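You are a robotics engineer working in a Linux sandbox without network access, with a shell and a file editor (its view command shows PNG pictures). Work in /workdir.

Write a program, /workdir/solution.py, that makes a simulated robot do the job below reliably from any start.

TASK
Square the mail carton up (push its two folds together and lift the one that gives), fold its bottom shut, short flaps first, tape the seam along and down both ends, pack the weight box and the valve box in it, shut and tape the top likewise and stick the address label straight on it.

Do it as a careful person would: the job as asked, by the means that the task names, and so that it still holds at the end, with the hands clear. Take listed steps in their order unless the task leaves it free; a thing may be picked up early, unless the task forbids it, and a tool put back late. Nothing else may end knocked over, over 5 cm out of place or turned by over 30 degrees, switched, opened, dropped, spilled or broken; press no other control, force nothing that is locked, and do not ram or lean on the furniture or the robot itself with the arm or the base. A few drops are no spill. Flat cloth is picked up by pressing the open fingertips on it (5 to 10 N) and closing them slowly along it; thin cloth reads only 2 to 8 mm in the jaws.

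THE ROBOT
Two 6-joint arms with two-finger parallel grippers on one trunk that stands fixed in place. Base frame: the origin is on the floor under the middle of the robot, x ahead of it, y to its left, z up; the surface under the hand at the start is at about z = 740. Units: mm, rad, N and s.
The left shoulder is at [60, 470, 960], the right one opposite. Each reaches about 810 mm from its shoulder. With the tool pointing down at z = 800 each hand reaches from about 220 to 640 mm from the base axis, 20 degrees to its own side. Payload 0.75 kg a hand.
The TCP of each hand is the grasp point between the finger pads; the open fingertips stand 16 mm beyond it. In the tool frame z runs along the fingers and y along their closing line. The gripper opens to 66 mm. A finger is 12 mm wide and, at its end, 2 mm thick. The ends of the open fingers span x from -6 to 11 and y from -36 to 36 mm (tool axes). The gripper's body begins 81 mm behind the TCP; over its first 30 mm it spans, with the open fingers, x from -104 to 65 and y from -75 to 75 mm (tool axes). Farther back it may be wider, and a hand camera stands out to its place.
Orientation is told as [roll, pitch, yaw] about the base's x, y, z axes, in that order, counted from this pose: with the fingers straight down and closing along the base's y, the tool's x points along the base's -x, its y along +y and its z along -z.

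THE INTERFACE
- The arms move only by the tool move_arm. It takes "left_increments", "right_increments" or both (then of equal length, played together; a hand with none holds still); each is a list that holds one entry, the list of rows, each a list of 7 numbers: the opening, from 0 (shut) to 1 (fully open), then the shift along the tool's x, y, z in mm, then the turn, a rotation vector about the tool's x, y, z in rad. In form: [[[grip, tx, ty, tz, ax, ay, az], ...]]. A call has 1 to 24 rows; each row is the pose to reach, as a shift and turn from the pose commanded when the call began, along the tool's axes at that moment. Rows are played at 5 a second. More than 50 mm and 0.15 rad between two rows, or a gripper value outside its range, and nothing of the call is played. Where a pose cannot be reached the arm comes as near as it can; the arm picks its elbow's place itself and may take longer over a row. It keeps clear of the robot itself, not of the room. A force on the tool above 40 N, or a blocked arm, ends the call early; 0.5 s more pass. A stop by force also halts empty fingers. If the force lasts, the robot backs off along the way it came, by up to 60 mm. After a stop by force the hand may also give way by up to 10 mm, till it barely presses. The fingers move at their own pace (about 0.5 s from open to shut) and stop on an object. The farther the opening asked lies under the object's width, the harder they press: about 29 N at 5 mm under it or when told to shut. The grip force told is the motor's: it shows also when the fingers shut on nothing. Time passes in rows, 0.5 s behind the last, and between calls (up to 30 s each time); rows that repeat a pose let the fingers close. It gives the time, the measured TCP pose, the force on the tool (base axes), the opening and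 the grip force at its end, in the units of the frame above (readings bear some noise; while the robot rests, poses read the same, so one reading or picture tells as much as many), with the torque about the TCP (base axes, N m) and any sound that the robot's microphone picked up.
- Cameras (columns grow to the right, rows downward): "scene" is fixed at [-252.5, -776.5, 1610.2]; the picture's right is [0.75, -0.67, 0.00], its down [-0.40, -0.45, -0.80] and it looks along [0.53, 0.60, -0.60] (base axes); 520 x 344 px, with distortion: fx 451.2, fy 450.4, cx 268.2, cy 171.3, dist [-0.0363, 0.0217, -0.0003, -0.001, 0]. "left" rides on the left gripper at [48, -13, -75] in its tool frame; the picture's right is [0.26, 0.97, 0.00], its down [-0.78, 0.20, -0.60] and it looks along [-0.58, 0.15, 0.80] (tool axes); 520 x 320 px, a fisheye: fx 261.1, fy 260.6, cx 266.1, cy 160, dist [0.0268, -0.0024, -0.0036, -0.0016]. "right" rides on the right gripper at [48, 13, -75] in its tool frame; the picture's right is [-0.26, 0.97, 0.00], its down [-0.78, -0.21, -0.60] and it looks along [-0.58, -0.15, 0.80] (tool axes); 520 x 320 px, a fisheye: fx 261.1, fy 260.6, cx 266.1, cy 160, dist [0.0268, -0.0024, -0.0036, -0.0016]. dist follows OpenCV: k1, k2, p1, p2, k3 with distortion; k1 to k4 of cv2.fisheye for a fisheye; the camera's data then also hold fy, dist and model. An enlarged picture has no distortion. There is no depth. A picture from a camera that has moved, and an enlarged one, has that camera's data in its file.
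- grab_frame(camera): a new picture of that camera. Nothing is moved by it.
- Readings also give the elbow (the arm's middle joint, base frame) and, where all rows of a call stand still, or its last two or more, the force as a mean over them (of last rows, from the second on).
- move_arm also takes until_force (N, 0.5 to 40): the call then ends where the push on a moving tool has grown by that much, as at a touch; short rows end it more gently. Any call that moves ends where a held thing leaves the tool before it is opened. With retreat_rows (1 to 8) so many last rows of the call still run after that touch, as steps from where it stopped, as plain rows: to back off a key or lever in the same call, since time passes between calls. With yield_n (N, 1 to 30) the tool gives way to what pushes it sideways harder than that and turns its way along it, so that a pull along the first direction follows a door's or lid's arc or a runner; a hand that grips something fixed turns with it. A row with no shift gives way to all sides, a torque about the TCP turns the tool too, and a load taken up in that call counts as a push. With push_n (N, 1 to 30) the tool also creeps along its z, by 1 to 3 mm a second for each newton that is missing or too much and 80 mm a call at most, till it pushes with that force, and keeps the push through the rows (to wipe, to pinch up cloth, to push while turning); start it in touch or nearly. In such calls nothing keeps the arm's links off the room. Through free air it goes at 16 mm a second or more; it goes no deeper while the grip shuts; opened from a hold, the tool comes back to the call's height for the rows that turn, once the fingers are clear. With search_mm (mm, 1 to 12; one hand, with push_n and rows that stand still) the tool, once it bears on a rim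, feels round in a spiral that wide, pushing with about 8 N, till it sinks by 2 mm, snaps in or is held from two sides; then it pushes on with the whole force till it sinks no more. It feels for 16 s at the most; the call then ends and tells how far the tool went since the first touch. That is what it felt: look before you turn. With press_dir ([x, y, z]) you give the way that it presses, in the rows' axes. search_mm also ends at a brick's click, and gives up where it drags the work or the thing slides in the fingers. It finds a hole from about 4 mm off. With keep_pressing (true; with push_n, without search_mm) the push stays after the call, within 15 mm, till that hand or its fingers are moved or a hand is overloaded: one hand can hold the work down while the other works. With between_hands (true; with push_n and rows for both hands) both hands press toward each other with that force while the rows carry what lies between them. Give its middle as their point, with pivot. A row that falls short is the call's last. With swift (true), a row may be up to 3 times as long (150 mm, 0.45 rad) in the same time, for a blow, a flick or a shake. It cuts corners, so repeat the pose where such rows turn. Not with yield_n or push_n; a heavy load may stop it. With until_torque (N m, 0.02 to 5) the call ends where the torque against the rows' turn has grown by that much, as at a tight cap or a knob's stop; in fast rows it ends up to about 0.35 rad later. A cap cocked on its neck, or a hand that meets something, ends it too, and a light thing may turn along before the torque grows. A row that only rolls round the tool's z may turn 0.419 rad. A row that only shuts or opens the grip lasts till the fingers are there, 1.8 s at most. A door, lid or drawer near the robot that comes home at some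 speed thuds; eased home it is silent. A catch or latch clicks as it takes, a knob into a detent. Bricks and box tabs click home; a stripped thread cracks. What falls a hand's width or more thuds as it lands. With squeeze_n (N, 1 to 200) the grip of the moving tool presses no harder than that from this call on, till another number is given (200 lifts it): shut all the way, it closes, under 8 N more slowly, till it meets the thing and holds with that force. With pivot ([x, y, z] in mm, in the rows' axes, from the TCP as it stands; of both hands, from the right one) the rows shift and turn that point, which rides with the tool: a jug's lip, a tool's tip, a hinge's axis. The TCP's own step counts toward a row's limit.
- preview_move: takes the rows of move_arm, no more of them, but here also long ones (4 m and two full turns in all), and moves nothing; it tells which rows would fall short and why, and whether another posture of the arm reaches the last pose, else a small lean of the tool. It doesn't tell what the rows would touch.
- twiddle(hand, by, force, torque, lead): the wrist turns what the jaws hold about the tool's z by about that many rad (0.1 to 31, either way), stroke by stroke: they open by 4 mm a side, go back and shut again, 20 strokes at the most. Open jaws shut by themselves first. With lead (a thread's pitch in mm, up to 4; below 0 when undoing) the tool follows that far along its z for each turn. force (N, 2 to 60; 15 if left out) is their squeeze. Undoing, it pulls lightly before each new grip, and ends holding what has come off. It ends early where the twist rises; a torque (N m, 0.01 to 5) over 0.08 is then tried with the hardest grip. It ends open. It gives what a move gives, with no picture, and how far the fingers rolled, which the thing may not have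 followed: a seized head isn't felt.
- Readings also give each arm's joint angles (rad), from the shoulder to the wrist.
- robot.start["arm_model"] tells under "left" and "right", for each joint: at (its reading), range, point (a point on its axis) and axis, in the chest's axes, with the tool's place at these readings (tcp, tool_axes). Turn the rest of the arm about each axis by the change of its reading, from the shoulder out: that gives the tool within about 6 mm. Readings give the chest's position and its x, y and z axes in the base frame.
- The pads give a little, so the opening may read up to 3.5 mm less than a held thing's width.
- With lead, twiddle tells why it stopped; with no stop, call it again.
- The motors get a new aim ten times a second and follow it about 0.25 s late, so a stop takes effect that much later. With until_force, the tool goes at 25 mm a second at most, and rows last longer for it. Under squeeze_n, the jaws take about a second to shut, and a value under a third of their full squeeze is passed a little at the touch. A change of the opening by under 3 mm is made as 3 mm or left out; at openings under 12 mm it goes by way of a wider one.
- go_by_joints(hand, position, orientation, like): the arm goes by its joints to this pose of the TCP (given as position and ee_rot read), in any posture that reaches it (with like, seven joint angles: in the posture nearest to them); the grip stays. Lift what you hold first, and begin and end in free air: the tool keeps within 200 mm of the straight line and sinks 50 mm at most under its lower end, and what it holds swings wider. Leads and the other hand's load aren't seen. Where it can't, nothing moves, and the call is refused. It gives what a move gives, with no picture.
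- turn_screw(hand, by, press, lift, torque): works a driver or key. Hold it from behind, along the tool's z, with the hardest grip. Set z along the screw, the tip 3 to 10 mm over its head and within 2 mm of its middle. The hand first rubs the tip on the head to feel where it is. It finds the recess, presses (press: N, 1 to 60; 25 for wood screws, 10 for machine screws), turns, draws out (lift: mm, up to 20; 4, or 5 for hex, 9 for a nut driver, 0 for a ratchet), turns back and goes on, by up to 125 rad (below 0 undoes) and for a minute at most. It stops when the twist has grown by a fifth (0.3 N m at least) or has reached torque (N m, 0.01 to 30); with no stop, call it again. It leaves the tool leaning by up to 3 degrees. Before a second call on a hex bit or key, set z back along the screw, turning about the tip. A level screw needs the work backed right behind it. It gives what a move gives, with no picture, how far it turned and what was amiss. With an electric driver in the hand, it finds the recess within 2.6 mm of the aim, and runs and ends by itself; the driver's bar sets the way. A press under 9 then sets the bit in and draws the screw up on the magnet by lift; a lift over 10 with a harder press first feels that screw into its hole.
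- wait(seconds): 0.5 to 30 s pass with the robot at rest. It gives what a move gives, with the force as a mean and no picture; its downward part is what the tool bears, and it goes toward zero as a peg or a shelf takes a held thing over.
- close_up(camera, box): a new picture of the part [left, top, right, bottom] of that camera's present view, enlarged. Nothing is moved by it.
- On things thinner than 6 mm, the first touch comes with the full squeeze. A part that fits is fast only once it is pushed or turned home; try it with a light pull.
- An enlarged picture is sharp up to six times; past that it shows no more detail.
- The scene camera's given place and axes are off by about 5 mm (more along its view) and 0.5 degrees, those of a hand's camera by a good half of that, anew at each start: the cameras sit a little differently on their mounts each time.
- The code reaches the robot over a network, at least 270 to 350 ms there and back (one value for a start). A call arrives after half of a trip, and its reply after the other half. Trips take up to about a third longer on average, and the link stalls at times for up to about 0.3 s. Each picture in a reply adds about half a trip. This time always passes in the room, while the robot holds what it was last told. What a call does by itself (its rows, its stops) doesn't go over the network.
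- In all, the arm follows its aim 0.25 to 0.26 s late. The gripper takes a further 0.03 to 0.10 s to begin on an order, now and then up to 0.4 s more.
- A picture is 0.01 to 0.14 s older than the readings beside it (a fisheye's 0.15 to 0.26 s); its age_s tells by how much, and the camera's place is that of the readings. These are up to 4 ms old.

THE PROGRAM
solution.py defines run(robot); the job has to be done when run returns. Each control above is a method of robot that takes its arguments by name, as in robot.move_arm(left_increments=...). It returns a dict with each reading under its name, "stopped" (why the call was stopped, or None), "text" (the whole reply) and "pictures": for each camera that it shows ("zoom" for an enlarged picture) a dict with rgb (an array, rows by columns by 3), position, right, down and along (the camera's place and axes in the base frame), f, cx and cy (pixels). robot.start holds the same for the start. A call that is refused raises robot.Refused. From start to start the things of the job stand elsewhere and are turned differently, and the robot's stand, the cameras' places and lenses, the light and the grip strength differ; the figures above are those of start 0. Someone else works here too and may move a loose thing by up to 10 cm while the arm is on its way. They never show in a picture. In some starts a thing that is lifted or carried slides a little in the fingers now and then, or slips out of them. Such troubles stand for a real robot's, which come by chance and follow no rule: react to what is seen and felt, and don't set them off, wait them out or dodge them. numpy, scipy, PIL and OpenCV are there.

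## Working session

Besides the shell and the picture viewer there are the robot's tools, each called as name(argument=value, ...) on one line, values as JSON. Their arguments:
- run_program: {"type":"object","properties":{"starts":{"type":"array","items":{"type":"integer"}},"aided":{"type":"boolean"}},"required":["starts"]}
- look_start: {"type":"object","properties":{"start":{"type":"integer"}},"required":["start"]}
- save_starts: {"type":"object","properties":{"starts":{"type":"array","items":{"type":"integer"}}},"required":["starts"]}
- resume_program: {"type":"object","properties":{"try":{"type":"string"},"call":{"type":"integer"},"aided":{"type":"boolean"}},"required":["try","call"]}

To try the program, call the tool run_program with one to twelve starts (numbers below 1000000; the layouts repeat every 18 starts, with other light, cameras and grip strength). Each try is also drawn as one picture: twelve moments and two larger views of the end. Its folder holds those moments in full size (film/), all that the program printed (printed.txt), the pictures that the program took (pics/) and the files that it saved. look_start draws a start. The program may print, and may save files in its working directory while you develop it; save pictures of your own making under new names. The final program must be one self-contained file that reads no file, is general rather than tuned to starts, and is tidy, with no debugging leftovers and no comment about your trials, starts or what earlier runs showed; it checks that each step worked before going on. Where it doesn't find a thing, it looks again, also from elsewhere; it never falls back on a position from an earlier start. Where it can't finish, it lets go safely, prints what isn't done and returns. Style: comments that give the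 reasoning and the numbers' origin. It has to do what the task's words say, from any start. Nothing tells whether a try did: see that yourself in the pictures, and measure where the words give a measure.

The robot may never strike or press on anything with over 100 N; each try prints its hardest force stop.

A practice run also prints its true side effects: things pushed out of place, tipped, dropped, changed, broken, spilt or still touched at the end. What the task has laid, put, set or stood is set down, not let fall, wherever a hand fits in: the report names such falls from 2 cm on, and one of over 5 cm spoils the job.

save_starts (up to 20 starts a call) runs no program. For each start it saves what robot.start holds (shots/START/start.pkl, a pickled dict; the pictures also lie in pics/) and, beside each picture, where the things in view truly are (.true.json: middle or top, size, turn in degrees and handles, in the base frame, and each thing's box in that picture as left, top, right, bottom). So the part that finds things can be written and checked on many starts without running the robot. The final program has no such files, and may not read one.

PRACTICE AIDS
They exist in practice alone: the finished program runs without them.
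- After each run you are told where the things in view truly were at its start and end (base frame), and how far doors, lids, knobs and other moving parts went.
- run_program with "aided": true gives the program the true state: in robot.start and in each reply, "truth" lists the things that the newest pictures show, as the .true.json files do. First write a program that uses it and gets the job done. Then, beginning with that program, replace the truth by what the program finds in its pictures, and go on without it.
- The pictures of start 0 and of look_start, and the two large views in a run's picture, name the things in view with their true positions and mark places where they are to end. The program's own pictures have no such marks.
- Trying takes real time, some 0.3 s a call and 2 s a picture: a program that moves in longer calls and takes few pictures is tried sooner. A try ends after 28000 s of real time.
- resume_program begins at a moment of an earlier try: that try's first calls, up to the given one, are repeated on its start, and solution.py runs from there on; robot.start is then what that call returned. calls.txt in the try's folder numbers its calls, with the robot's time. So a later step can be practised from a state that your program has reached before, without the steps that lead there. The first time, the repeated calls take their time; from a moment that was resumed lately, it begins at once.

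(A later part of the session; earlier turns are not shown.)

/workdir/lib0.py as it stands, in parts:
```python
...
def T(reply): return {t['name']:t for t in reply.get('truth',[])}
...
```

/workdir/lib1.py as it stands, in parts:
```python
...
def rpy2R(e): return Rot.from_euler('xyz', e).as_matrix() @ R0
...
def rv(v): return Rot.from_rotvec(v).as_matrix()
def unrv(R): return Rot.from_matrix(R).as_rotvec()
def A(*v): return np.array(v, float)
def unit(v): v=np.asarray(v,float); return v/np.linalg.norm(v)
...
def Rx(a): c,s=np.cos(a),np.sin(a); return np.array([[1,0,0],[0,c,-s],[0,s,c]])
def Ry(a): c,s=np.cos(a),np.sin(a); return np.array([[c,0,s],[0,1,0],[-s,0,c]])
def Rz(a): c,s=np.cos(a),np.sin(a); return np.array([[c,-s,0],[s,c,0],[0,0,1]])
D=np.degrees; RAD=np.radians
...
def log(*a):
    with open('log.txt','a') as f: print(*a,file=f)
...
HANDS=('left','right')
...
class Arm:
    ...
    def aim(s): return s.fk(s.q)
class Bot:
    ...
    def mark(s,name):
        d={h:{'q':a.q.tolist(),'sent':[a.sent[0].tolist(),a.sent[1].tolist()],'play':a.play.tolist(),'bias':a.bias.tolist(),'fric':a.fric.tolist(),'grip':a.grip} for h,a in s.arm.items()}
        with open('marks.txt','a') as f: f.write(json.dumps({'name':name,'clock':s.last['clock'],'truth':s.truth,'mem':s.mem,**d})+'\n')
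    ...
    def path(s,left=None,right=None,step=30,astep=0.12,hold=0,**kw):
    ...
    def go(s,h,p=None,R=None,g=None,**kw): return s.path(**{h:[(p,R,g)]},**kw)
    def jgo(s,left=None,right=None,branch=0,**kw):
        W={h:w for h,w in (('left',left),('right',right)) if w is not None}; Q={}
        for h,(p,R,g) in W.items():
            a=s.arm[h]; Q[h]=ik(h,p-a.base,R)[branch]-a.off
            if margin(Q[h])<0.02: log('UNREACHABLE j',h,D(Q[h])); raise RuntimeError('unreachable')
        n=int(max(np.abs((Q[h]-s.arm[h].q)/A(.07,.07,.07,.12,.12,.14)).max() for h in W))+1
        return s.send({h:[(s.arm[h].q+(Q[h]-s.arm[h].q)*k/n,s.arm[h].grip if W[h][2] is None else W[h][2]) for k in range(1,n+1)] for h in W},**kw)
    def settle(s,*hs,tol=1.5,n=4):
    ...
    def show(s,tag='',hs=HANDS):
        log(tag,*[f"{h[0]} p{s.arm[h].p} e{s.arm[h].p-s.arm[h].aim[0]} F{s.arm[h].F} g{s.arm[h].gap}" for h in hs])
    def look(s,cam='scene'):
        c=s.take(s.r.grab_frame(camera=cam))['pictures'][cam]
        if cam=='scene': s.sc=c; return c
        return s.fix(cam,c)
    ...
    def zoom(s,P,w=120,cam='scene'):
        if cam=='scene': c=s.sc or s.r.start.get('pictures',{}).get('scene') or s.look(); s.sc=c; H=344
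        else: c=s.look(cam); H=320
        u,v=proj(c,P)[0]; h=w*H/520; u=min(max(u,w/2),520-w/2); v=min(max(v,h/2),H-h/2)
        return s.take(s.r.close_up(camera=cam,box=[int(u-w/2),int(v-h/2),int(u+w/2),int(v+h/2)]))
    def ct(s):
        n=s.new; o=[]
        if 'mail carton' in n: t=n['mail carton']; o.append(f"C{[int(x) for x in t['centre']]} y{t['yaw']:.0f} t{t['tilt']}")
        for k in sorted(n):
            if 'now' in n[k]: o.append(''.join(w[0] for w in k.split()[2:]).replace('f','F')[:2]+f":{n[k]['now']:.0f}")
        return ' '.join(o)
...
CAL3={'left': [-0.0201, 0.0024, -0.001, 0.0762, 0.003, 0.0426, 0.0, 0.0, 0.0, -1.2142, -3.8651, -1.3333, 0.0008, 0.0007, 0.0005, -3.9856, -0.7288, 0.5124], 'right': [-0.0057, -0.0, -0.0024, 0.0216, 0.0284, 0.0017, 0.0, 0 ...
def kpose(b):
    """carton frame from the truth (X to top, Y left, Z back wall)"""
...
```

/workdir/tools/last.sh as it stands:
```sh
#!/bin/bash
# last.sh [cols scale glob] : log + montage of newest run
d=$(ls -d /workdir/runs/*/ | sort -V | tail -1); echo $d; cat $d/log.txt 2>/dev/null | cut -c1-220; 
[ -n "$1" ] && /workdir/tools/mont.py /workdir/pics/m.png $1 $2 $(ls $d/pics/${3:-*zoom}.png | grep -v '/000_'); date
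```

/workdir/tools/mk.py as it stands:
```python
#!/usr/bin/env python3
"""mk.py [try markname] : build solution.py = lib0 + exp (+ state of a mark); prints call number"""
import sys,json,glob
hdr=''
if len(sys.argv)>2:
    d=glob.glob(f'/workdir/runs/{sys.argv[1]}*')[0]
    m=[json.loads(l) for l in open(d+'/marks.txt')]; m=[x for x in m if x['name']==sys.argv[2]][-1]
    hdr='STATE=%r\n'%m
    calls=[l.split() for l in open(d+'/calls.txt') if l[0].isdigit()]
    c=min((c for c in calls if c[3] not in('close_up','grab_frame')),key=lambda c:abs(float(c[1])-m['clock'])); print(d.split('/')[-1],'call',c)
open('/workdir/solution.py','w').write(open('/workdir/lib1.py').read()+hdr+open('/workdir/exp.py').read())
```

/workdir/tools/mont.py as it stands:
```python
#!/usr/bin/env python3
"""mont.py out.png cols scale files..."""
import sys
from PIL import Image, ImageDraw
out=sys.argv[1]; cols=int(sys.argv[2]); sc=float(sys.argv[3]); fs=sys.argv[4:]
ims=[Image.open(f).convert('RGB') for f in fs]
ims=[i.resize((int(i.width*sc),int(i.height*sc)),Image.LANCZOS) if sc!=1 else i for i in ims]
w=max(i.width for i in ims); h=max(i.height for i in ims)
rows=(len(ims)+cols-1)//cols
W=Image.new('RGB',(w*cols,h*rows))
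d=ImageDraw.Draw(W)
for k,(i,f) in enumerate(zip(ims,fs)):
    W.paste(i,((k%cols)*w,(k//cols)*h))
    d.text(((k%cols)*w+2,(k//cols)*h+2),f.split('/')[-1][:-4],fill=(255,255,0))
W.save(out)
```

```bash
cd /workdir && tools/last.sh 2 0.8 '*zoom'
```

```text
/workdir/runs/026_start3/
[ 422.6 -228.3  828.6] [ 0.8  0.  -0.6]
[-41.3  34.9  77.5 -78.9  43.6  93.1] [ -18.1   15.8  113.3   58.5   85.5 -132.3]
pre K [ 422.6 -228.3  828.6] [ 0.8  0.  -0.6] 0 lt:0 lw:87 rb:-0 rt:-0 rw:87
squeezed -8 K [ 421.5 -229.3  828.8] [ 0.8 -0.  -1.2] 0 lt:0 lw:87 rb:-0 rt:-0 rw:87
 l p[430.3 -89.7 836.2] e[ 6.3  7.4 -6.6] F[-7.8 16.8  4.5] g52.8 r p[ 423.8 -368.1  842.4] e[ 2.5 -8.6 -0.4] F[  7.  -12.1  -6.1] g52.8
lift K [ 421.9 -228.6  828.6] [ 1.  -0.1 -1. ] 0 lt:0 lw:87 rb:-0 rt:-0 rw:87
 l p[430.9 -89.2 850.8] e[ 6.9  7.9 -2. ] F[ 9.  -1.3 -6.5] g52.8 r p[ 422.7 -367.9  850.9] e[ 1.4 -8.3 -1.8] F[  4.  -10.1  -6.2] g52.8
lift K [ 421.5 -227.   830. ] [ 0.3  0.1 -1.2] 0 lt:0 lw:87 rb:-0 rt:-0 rw:87
 l p[430.6 -88.5 866.8] e[ 6.6  8.7 -5.9] F[ 5.5  2.6 -5. ] g52.8 r p[ 423.9 -367.   872.7] e[ 2.6 -7.5 -0.1] F[ 6.9 -9.2 -5.3] g52.8
squeezed -12 K [ 420.5 -232.9  844.2] [-1.8  0.  -0.9] 0 lt:0 lw:65 rb:-0 rt:-0 rw:65
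 l p[430.6 -95.  839.4] e[ 6.5  5.8 -3.3] F[-7.6 10.   4.8] g52.8 r p[ 422.4 -360.7  843.4] e[ 2.4 -5.5  0.6] F[ 7.3 -3.7 -5.3] g52.8
lift K [ 420.6 -229.9  843.9] [-1.2  0.1 -0.8] 0 lt:0 lw:58 rb:-0 rt:-0 rw:58
 l p[425.9 -99.9 855.1] e[1.8 0.9 2.3] F[ 7.  -5.3 -5. ] g52.8 r p[ 420.5 -356.7  853.5] e[ 0.6 -1.6  0.8] F[ 7.2 -2.3 -6.4] g52.8
lift K [ 420.7 -222.6  844.8] [-1.3 -0.  -0.8] 0 lt:0 lw:58 rb:-0 rt:-0 rw:58
 l p[425.1 -99.3 872.2] e[ 1.   1.5 -0.5] F[ 5.5 -5.9 -5.9] g52.8 r p[ 420.  -356.3  872.4] e[ 0.  -1.1 -0.4] F[ 6.6 -2.5 -5.5] g52.8
squeezed -16 K [ 421.9 -228.9  840.4] [ 0.4  0.  -1. ] 0 lt:0 lw:51 rb:-0 rt:-0 rw:51
 l p[425.1 -96.2 840.2] e[ 2.2  3.4 -2.5] F[-7.7 10.5  4.4] g52.8 r p[ 417.8 -348.   842.9] e[ 0.3 -2.   0.1] F[ 7.  -3.8 -6.6] g52.8
lift K [ 420.9 -224.6  844.2] [-0.8  0.5 -1. ] 0 lt:0 lw:53 rb:-0 rt:-0 rw:53
 l p[424.6 -96.5 852.9] e[1.7 3.1 0.1] F[ 9.  -8.3 -5.7] g52.8 r p[ 418.3 -347.8  853.1] e[ 0.8 -1.9  0.4] F[ 6.4 -1.4 -6.3] g52.8
lift K [ 419.4 -216.5  845.8] [-1.7  0.  -1.2] 0 lt:0 lw:54 rb:-0 rt:-0 rw:54
 l p[424.3 -96.6 873.8] e[1.5 3.  1. ] F[ 9.3 -9.  -4.4] g52.8 r p[ 417.8 -347.9  873.5] e[ 0.3 -1.9  0.7] F[ 7.1 -2.1 -6.3] g52.8
turned K [ 397.8 -107.2  874.6] [-13.6   0.3   1.8] 0 lt:0 lw:56 rb:-0 rt:-0 rw:56
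 l p[410.2  15.2 920.1] e[3.2 1.7 4.1] F[ 7.4 -2.5 -3.3] g52.8 r p[ 408.8 -237.6  915.7] e[ 1.8 -4.1 -0.3] F[ 2.9 -4.1  2.9] g53.2
down K [ 396.5 -100.4  852.1] [-4.3  2.1 -1. ] 0 lt:0 lw:37 rb:-0 rt:-0 rw:37
released K [395.5 -91.5 821.8] [6.6 0.5 0. ] 0 lt:0 lw:68 rb:-0 rt:-0 rw:68
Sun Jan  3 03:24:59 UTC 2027
```

```bash
cd /workdir && cat > exp.py <<'E'
def run(robot):
    b=Bot(robot,CAL3); b.look(); K,RK=kpose(b); RK=Rz(unrv(RK)[2])
    def st(tag):
        K,RK=kpose(b); log(tag,'K',K,D(unrv(RK)),b.ct()[:24],b.ct()[-6:]); b.show()
    def hands(K,RK,d,tau=0,u=A(1,0,0),g=1):
        o={}
        for h,s in (('left',1),('right',-1)):
            u=unit(u); z=A(0,-s,0)*np.cos(tau)-u*np.sin(tau); x=-(u*np.cos(tau)+A(0,-s,0)*np.sin(tau)); R=RK@np.column_stack([x,np.cross(z,x),z])
            o[h]=[(K+RK@A(0,s*(123.5+d),30)-R@A(0,0,16),R,g)]
        return o
    def cat(*L): return {h:sum((l[h] for l in L),[]) for h in HANDS}
    b.go('right',b.Rt.aim[0]+A(0,-60,20))
    w=hands(K+A(0,0,120),RK,40); b.jgo(**{h:w[h][0] for h in w}); log(D(b.L.q),D(b.Rt.q))
    b.path(**hands(K,RK,15),step=20); b.settle(); st('pre')
    b.mark('pre')
    for d in (-4,-8,-12):
        b.path(**hands(K,RK,d),step=5); st('squeezed %d'%d)
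        b.path(**hands(K+A(0,0,20),RK,d),step=5); st('lift')
        if kpose(b)[0][2]>840: break
        b.path(**hands(K+A(0,0,20),RK,5),step=5); b.path(**hands(K,RK,5),step=5)
    b.zoom(b.Rt.p+A(0,16,0),130,'right'); b.zoom(b.L.p-A(0,16,0),130,'left'); b.zoom(b.Rt.p,70)
E
tools/mk.py 024 free; tools/dry.py
```

```text
024_start3 call ['86', '156.3', 's', 'wait']
dry ok: 26 calls 33 s
```

resume_program(try="024_start3", call=86, aided=true)

```text
start 3: the program ran to its end; ended at 175 s after 14 calls; force stops 0; side effects: mo carton right is still touched; mo carton left is still touched; picture: runs/027_start3/film.png
truly, at the start (base frame, mm): mail carton middle [390.0, -115.0, 742.0], turned -90.0 degrees; weight box middle [420.0, 183.0, 758.0], turned -107.0 degrees; mail carton inside top [345.0, -115.0, 828.0], turned -90.0 degrees; valve box middle [277.0, 147.0, 760.0], turned 64.0 degrees; address label middle [515.0, 130.0, 815.0], turned -90.0 degrees; mail carton left bottom flap middle [300.0, -80.0, 749.0], turned to 0.0 degrees (shut 90.0, open 0.0); label feeder middle [541.0, 130.0, 777.0], turned -90.0 degrees; mail carton front bottom flap middle [296.0, -115.0, 742.0], turned to 0.0 degrees (shut 90.0, open 0.0); mail carton left wall middle [390.0, -80.0, 749.0], turned to 2.0 degrees (shut 90.0, open 0.0); mail carton back bottom flap middle [296.0, -285.0, 752.0], turned to 0.0 degrees (shut 90.0, open 0.0); mail carton left top flap middle [480.0, -80.0, 749.0], turned to 0.0 degrees (shut 90.0, open 0.0); mail carton back wall middle [390.0, -285.0, 752.0], turned to 178.0 degrees (shut 90.0, open 0.0); mail carton front top flap middle [484.0, -115.0, 742.0], turned to 0.0 degrees (shut 90.0, open 0.0);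 mail carton back top flap middle [484.0, -285.0, 752.0], turned to 0.0 degrees (shut 90.0, open 0.0)
truly, at the end (base frame, mm): mail carton middle [426.0, -228.0, 761.0], turned -91.0 degrees; weight box middle [420.0, 183.0, 758.0], turned -107.0 degrees; valve box middle [277.0, 147.0, 760.0], turned 64.0 degrees; address label middle [515.0, 130.0, 815.0], turned -90.0 degrees; mail carton left wall middle [429.0, -107.0, 848.0], turned to 89.5 degrees (shut 90.0, open 0.0); mail carton right wall middle [424.0, -350.0, 849.0], turned to 89.5 degrees (shut 90.0, open 0.0); mail carton right bottom flap middle [334.0, -348.0, 849.0], turned to -0.0 degrees (shut 90.0, open 0.0); mail carton left top flap middle [519.0, -108.0, 848.0], turned to 0.0 degrees (shut 90.0, open 0.0); mail carton left bottom flap middle [339.0, -105.0, 848.0], turned to 0.0 degrees (shut 90.0, open 0.0); mail carton right top flap middle [514.0, -352.0, 849.0], turned to -0.0 degrees (shut 90.0, open 0.0); mail carton back wall middle [426.0, -229.0, 935.0], turned to 90.5 degrees (shut 90.0, open 0.0); mail carton back bottom flap middle [332.0, -227.0, 935.0], turned to 0.0 degrees (shut 90.0, open 0.0); mail carton back top flap middle [520.0, -231.0, 935.0], turned to 0.0 degrees (shut 90.0, open 0.0); mail carton front top flap middle [520.0, -230.0, 762.0], turned to 0.0 degrees (shut 90.0, open 0.0); mail carton front bottom flap middle [333.0, -226.0, 761.0], turned to 0.1 degrees (shut 90.0, open 0.0); red tape gun middle [364.0, -564.0, 769.0], turned 8.0 degrees
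truly, parts that move: mail carton left bottom flap turns from 90 (shut) to 0 (open) degrees: 0 at the start, 0 to 0 on the way, 0 at the end; mail carton front bottom flap turns from 90 (shut) to 0 (open) degrees: 0 at the start, 0 to 0.1 on the way, 0.1 at the end; mail carton left wall turns from 90 (shut) to 0 (open) degrees: 2 at the start, 2 to 89.8 on the way, 89.5 at the end; mail carton back bottom flap turns from 90 (shut) to 0 (open) degrees: 0 at the start, 0 to 0 on the way, 0 at the end; mail carton left top flap turns from 90 (shut) to 0 (open) degrees: 0 at the start, 0 to 0 on the way, 0 at the end; mail carton back wall turns from 90 (shut) to 0 (open) degrees: 178 at the start, 90.2 to 178 on the way, 90.5 at the end; mail carton front top flap turns from 90 (shut) to 0 (open) degrees: 0 at the start, 0 to 0 on the way, 0 at the end; mail carton back top flap turns from 90 (shut) to 0 (open) degrees: 0 at the start, 0 to 0 on the way, 0 at the end
```

```bash
cd /workdir && tools/last.sh 3 0.8 '*zoom'
```

```text
/workdir/runs/027_start3/
[ -39.4   39.7   85.1 -120.    58.    39.9] [-20.8  25.5 114.   72.9 101.6 -51.3]
pre K [ 422.6 -228.3  828.6] [ 0.8  0.  -0.6] bb:0 bt:0 bw:93 Fb:0 Ft:  rw:87
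 l p[423.5 -73.4 859.4] e[-0.8  0.4  0.8] F[ 7.9 -8.1 -6.8] g66.1 r p[ 421.  -382.8  858.9] e[-0.   0.   0.4] F[-0.4 -0.9 -5.2] g66.1
squeezed -4 K [ 425.6 -229.   829. ] [ 0.   0.  -1.1] bb:0 bt:0 bw:90 Fb:0 Ft:  rw:90
 l p[428.6 -89.  856.6] e[ 4.6  3.9 -2. ] F[-8.1 15.4  5.8] g66.1 r p[ 421.8 -368.6  859.2] e[ 0.5 -4.8  0.6] F[  5.9 -10.3  -7.3] g65.8
lift K [ 426.3 -228.6  848.4] [-0.1 -0.2 -1.1] bb:0 bt:0 bw:90 Fb:0 Ft:  rw:90
 l p[429.1 -88.2 876.2] e[ 5.1  4.6 -2.4] F[ 8.7 -1.6 -7.8] g65.8 r p[ 422.4 -367.8  879.2] e[ 1.1 -4.   0.6] F[ 5.7 -8.6 -6.8] g65.8
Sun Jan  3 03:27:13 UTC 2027
```

View /workdir/pics/m.png

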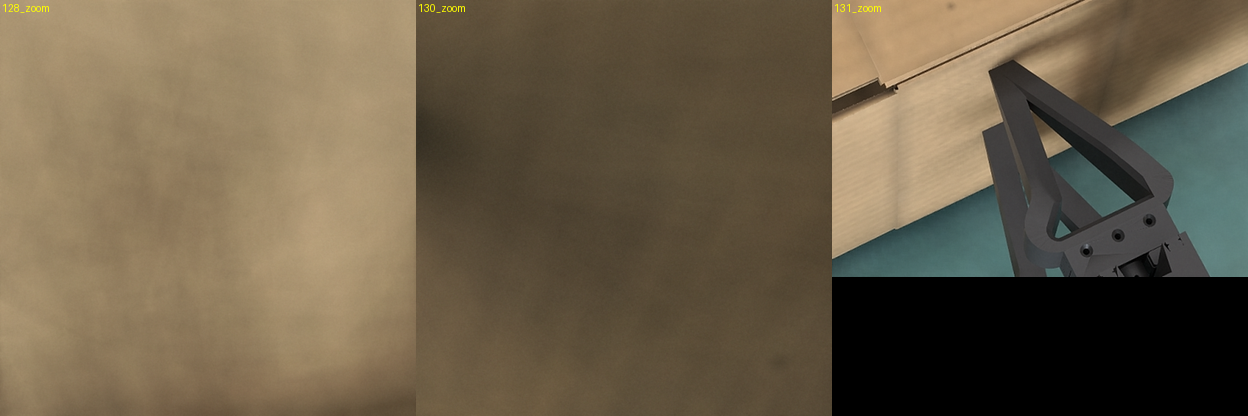

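```bash
cd /workdir
cat > exp.py <<'E'
def run(robot):
    b=Bot(robot,CAL3); b.look(); K,RK=kpose(b); RK=Rz(unrv(RK)[2])
    def st(tag):
        K,RK=kpose(b); log(tag,'K',K,D(unrv(RK)),b.ct()[22:])
    def hands(K,RK,d,u=A(0,0,1),g=.9):
        o={}
        for h,s in (('left',1),('right',-1)):
            z=A(0,-s,0); x=-u; R=RK@np.column_stack([x,np.cross(z,x),z])
            o[h]=[(K+RK@A(0,s*(123.5+d),20)-R@A(0,0,16),R,g)]
        return o
    def cat(*L): return {h:sum((l[h] for l in L),[]) for h in HANDS}
    b.go('right',b.Rt.aim[0]+A(0,-60,20))
    w=hands(K+A(0,0,120),RK,20); b.jgo(**{h:w[h][0] for h in w})
    b.path(**hands(K,RK,12),step=20); b.settle(); d=-6
    b.path(**hands(K,RK,d),step=5); st('squeezed'); b.show()
    b.path(**hands(K+A(0,0,30),RK,d),step=10); st('lift')
    K2=A(400,-130,740+136); R2=Ry(np.pi/2)
    b.path(**cat(*[hands(K+(K2-K)*t+A(0,0,30+25*np.sin(np.pi*t)),RK@rv(unrv(RK.T@R2)*t),d) for t in np.linspace(0,1,17)[1:]])); b.look(); st('turned'); b.show()
    b.path(**hands(K2,R2,d),step=8); st('down'); b.show()
    b.path(**hands(K2,R2,25),step=8); st('released')
    b.look(); b.zoom(K2,200); b.mark('up')
    # short flaps
    K,RK=kpose(b); S=Rz(unrv(RK@R2.T)[2]); log('hinge',b.truth['mail carton left bottom flap']['pivot'],b.truth['mail carton right bottom flap']['pivot'])
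    def sf(phi,r,lean,off=0):
        o={}; phi=RAD(phi)
        for h,s in (('left',1),('right',-1)):
            R=S@Rx(-s*lean)@rpy2R([0,0,-s*np.pi/2]); t=3.5+off
            o[h]=[(K+S@A(0,s*(120-r*np.sin(phi)+t*np.cos(phi)),47+r*np.cos(phi)+t*np.sin(phi))-R@A(0,0,16),R,.6)]
        return o
    b.path(**sf(0,55,.9,25)); b.settle()
    for phi,lean in ((0,.9),(20,.85),(45,.75),(70,.65),(90,.55),(110,.45),(125,.38),(135,.36)):
        b.path(**sf(phi,50,lean),step=8); st(phi)
        if phi in (45,135): b.show(); b.zoom(K2+A(0,0,50),200)
    b.mark('sf135')
    b.path(**cat(sf(110,50,.45),sf(90,50,.55),sf(70,60,.6)),step=10); st('back')
    b.zoom(K2+A(0,0,50),200); b.mark('sf')
E
tools/mk.py 024 free; tools/dry.py
```

```text
024_start3 call ['86', '156.3', 's', 'wait']
45 K [ 422.7 -228.2  828.6] [ 0.9  0.  -0.6]  t0 bb:0 bt:0 bw:93 Fb:0 Ft:0 lb:0 lt:0 lw:87 rb:-0 rt:-0 rw:87
 l p[ 422.4 -130.2  911.9] e[ -2.2  -0.  -13.2] F[0 0 0] g20 r p[ 423.7 -326.2  933.6] e[ 3.  -0.   8.5] F[0 0 0] g20
UNREACHABLE left [ 424.6 -134.9  919.7] [ -0.  -41.1 -91.2] None [-50.1  59.9  27.2 -34.4  60.7  44.7]
UNREACHABLE left [ 424.6 -134.9  919.7] [ -0.  -41.1 -91.2] None [-50.1  59.9  27.2 -34.4  60.7  44.7]
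  File "/workdir/solution.py", line 250, in run
    b.path(**sf(phi,50,lean),step=8); st(phi)
    ~~~~~~^^^^^^^^^^^^^^^^^^^^^^^^^^
  File "/workdir/solution.py", line 155, in path
    log('UNREACHABLE',h,pp,D(R2rpy(RR)),None if q2 is None else D(q2),D(q[h])); raise RuntimeError('unreachable')
                                                                                ^^^^^^^^^^^^^^^^^^^^^^^^^^^^^^^^^
RuntimeError: unreachable
```

resume_program(try="024_start3", call=86, aided=true)

```text
start 3: the program ran to its end; ended at 201 s after 28 calls; force stops 0; side effects: none; picture: runs/028_start3/film.png
truly, at the start (base frame, mm): mail carton middle [390.0, -115.0, 742.0], turned -90.0 degrees; weight box middle [420.0, 183.0, 758.0], turned -107.0 degrees; mail carton inside top [345.0, -115.0, 828.0], turned -90.0 degrees; valve box middle [277.0, 147.0, 760.0], turned 64.0 degrees; address label middle [515.0, 130.0, 815.0], turned -90.0 degrees; mail carton left bottom flap middle [300.0, -80.0, 749.0], turned to 0.0 degrees (shut 90.0, open 0.0); label feeder middle [541.0, 130.0, 777.0], turned -90.0 degrees; mail carton front bottom flap middle [296.0, -115.0, 742.0], turned to 0.0 degrees (shut 90.0, open 0.0); mail carton left wall middle [390.0, -80.0, 749.0], turned to 2.0 degrees (shut 90.0, open 0.0); mail carton back bottom flap middle [296.0, -285.0, 752.0], turned to 0.0 degrees (shut 90.0, open 0.0); mail carton left top flap middle [480.0, -80.0, 749.0], turned to 0.0 degrees (shut 90.0, open 0.0); mail carton back wall middle [390.0, -285.0, 752.0], turned to 178.0 degrees (shut 90.0, open 0.0); mail carton front top flap middle [484.0, -115.0, 742.0], turned to 0.0 degrees (shut 90.0, open 0.0); mail carton back top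 flap middle [484.0, -285.0, 752.0], turned to 0.0 degrees (shut 90.0, open 0.0)
truly, at the end (base frame, mm): mail carton middle [318.0, -129.0, 876.0], turned -92.0 degrees; weight box middle [420.0, 183.0, 758.0], turned -107.0 degrees; mail carton inside top [405.0, -131.0, 921.0], turned -92.0 degrees; valve box middle [277.0, 147.0, 760.0], turned 64.0 degrees; address label middle [515.0, 130.0, 815.0], turned -90.0 degrees; mail carton right bottom flap middle [403.0, -212.0, 936.0], turned to 72.8 degrees (shut 90.0, open 0.0); mail carton left bottom flap middle [407.0, -51.0, 936.0], turned to 72.3 degrees (shut 90.0, open 0.0); mail carton right wall middle [401.0, -253.0, 876.0], turned to 89.8 degrees (shut 90.0, open 0.0); mail carton left wall middle [409.0, -10.0, 876.0], turned to 89.8 degrees (shut 90.0, open 0.0); mail carton back bottom flap middle [492.0, -134.0, 970.0], turned to 0.0 degrees (shut 90.0, open 0.0); mail carton front bottom flap middle [318.0, -129.0, 970.0], turned to 0.1 degrees (shut 90.0, open 0.0); mail carton back wall middle [492.0, -134.0, 876.0], turned to 90.2 degrees (shut 90.0, open 0.0); mail carton right top flap middle [401.0, -253.0, 787.0], turned to -0.0 degrees (shut 90.0, open 0.0); mail carton left top flap middle [409.0, -10.0, 787.0], turned to 0.0 degrees (shut 90.0, open 0.0); mail carton front top flap middle [319.0, -129.0, 783.0], turned to 0.6 degrees (shut 90.0, open 0.0); mail carton back top flap middle [492.0, -134.0, 783.0], turned to -0.1 degrees (shut 90.0, open 0.0)
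truly, parts that move: mail carton left bottom flap turns from 90 (shut) to 0 (open) degrees: 0 at the start, 0 to 135.7 on the way, 72.3 at the end; mail carton front bottom flap turns from 90 (shut) to 0 (open) degrees: 0 at the start, 0 to 0.1 on the way, 0.1 at the end; mail carton left wall turns from 90 (shut) to 0 (open) degrees: 2 at the start, 2 to 91.3 on the way, 89.8 at the end; mail carton back bottom flap turns from 90 (shut) to 0 (open) degrees: 0 at the start, 0 to 0 on the way, 0 at the end; mail carton left top flap turns from 90 (shut) to 0 (open) degrees: 0 at the start, 0 to 0 on the way, 0 at the end; mail carton back wall turns from 90 (shut) to 0 (open) degrees: 178 at the start, 88.7 to 178 on the way, 90.2 at the end; mail carton front top flap turns from 90 (shut) to 0 (open) degrees: 0 at the start, -0.3 to 0.8 on the way, 0.6 at the end; mail carton back top flap turns from 90 (shut) to 0 (open) degrees: 0 at the start, -0.4 to 0.6 on the way, -0.1 at the end
```

```bash
cd /workdir && tools/last.sh 2 0.9 '*zoom'
```

```text
/workdir/runs/028_start3/
squeezed K [ 427.7 -228.9  829.1] [ 0.1  0.  -1.5] t:0 lb:0 lt:0 lw:89 rb:-0 rt:-0 rw:89
 l p[430.6 -88.2 845.9] e[ 6.6  6.7 -2.6] F[-9.2 19.7  6. ] g59.1 r p[ 423.  -368.4  850.8] e[ 1.7 -6.6  2.2] F[  6.7 -13.2  -7.5] g59.1
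lift K [ 429.  -229.6  856.5] [-0.7 -0.3 -1.6] t:0 lb:0 lt:0 lw:88 rb:-0 rt:-0 rw:88
turned K [ 404.5 -130.7  902.9] [ 1.1 90.4 -0.6]  t90 bb:0 bt:0 bw:89 Fb:0 Ft:0 lb:0 lt:0 lw:91 rb:-0 rt:-0 rw:91
 l p[425.3   9.  903.7] e[ 5.3  5.5 -2.3] F[ 6.8  2.1 -5.9] g58.8 r p[ 421.9 -270.6  906.8] e[ 1.9 -7.1  0.8] F[ 0.2 -9.   2.2] g58.8
down K [ 406.5 -130.4  876.3] [ 1.  89.9 -1. ]  t90 bb:0 bt:1 bw:89 Fb:0 lb:0 lt:0 lw:91 rb:-0 rt:-0 rw:91
 l p[427.3   9.7 875.8] e[ 7.3  6.2 -0.2] F[-6.8 12.2  7. ] g58.8 r p[ 423.1 -269.9  879.3] e[ 3.1 -6.4  3.3] F[ -8.1 -12.1   9.5] g58.1
released K [ 406.3 -129.9  876.4] [ 1.  90.1 -1.1]  t90 bb:0 bt:1 bw:89 Ft:-0 lb:0 lt:0 lw:91 rb:-0 rt:-0 rw:91
hinge [410.0, -8.0, 923.0] [403.0, -252.0, 923.0]
0 K [ 406.1 -131.5  876.3] [ 1.4 90.  -1.4]  t90 bb:0 bt:1 bw:90 Fb:0 Ft:-0 lb:1 lt:0 lw:90 rb:1 rt:-0 rw:90
20 K [ 406.1 -131.5  876.3] [ 1.4 90.  -1.4]  t90 bb:0 bt:1 bw:90 Fb:0 Ft:-0 lb:16 lt:0 lw:90 rb:16 rt:-0 rw:90
45 K [ 406.1 -131.5  876.3] [ 1.4 90.  -1.4]  t90 bb:0 bt:0 bw:90 Fb:0 Ft:-0 lb:39 lt:0 lw:90 rb:41 rt:-0 rw:90
 l p[414.5 -27.8 974.1] e[5.9 4.1 1.2] F[-8.1 13.2 -0.2] g39.9 r p[ 405.7 -234.3  972.9] e[ 1.7 -6.4  0. ] F[-6.2 -8.1  0.5] g39.9
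70 K [ 406.1 -131.5  876.3] [ 1.4 90.  -1.4]  t90 bb:0 bt:0 bw:90 Fb:0 Ft:-0 lb:62 lt:0 lw:90 rb:69 rt:-0 rw:90
90 K [ 405.8 -131.5  876.3] [ 1.3 90.  -1.3]  t90 bb:0 bt:0 bw:90 Fb:0 Ft:-0 lb:83 lt:0 lw:90 rb:91 rt:-0 rw:90
110 K [ 404.8 -131.5  876.3] [ 1.3 90.  -1.3]  t90 bb:0 bt:-0 bw:90 Fb:0 Ft:0 lb:103 lt:0 lw:90 rb:110 rt:-0 rw:90
125 K [ 404.5 -131.5  876.3] [ 1.3 90.  -1.3]  t90 bb:0 bt:-0 bw:90 Fb:0 Ft:1 lb:118 lt:0 lw:90 rb:123 rt:-0 rw:90
135 K [ 404.5 -131.5  876.3] [ 1.3 90.  -1.3]  t90 bb:0 bt:-0 bw:90 Fb:0 Ft:1 lb:134 lt:0 lw:90 rb:135 rt:-0 rw:90
 l p[405.6 -47.5 908.2] e[-2.8 -5.4  2.8] F[  9.8 -14.1   2.7] g39.9 r p[ 401.9 -213.6  909.4] e[-2.3  4.1  3.9] F[1.9 4.4 4.8] g39.9
back K [ 405.  -131.5  876.3] [ 1.4 90.  -1.4]  t90 bb:0 bt:-0 bw:90 Fb:0 Ft:1 lb:72 lt:0 lw:90 rb:73 rt:-0 rw:90
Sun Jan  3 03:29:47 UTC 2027
```

View /workdir/pics/m.png

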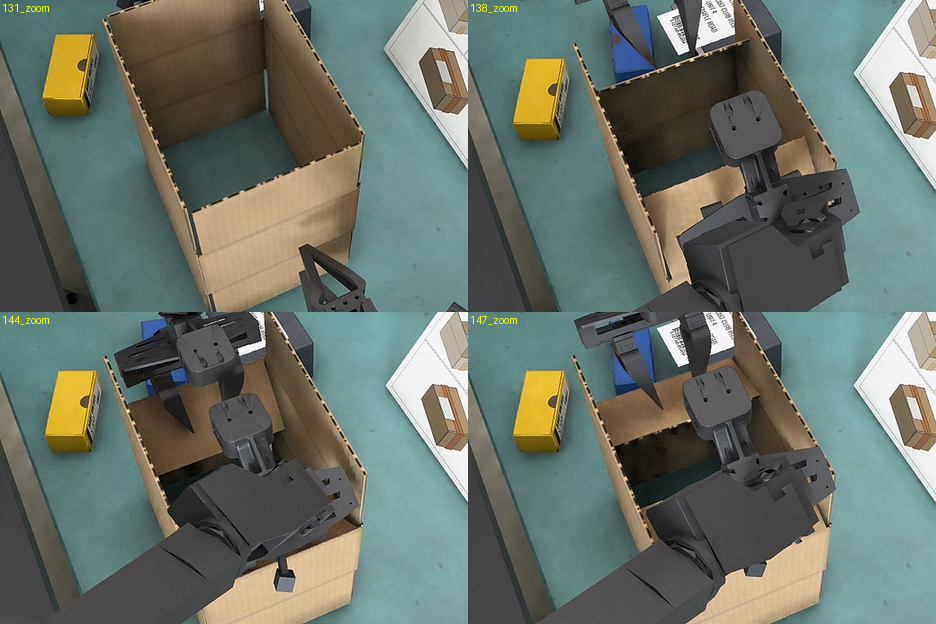

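```bash
cd /workdir && ls && ls runs | tail -20 && ls tools
```

```text
cal
cal.pkl
exp.py
lib0.py
lib1.py
pics
runs
shots
solution.py
start0
t.py
tools
012_start3
013_start3
014_start3
015_start3
016_start21
016_start3
017_start3
018_start3
018_start8
019_start3
019_start8
020_start3
021_start3
022_start3
023_start3
024_start3
025_start3
026_start3
027_start3
028_start3
calfit.py
calmodel.py
calmodel2.py
calstart.py
calview.py
dry.py
fric.py
last.sh
mk.py
mont.py
plot.py
```

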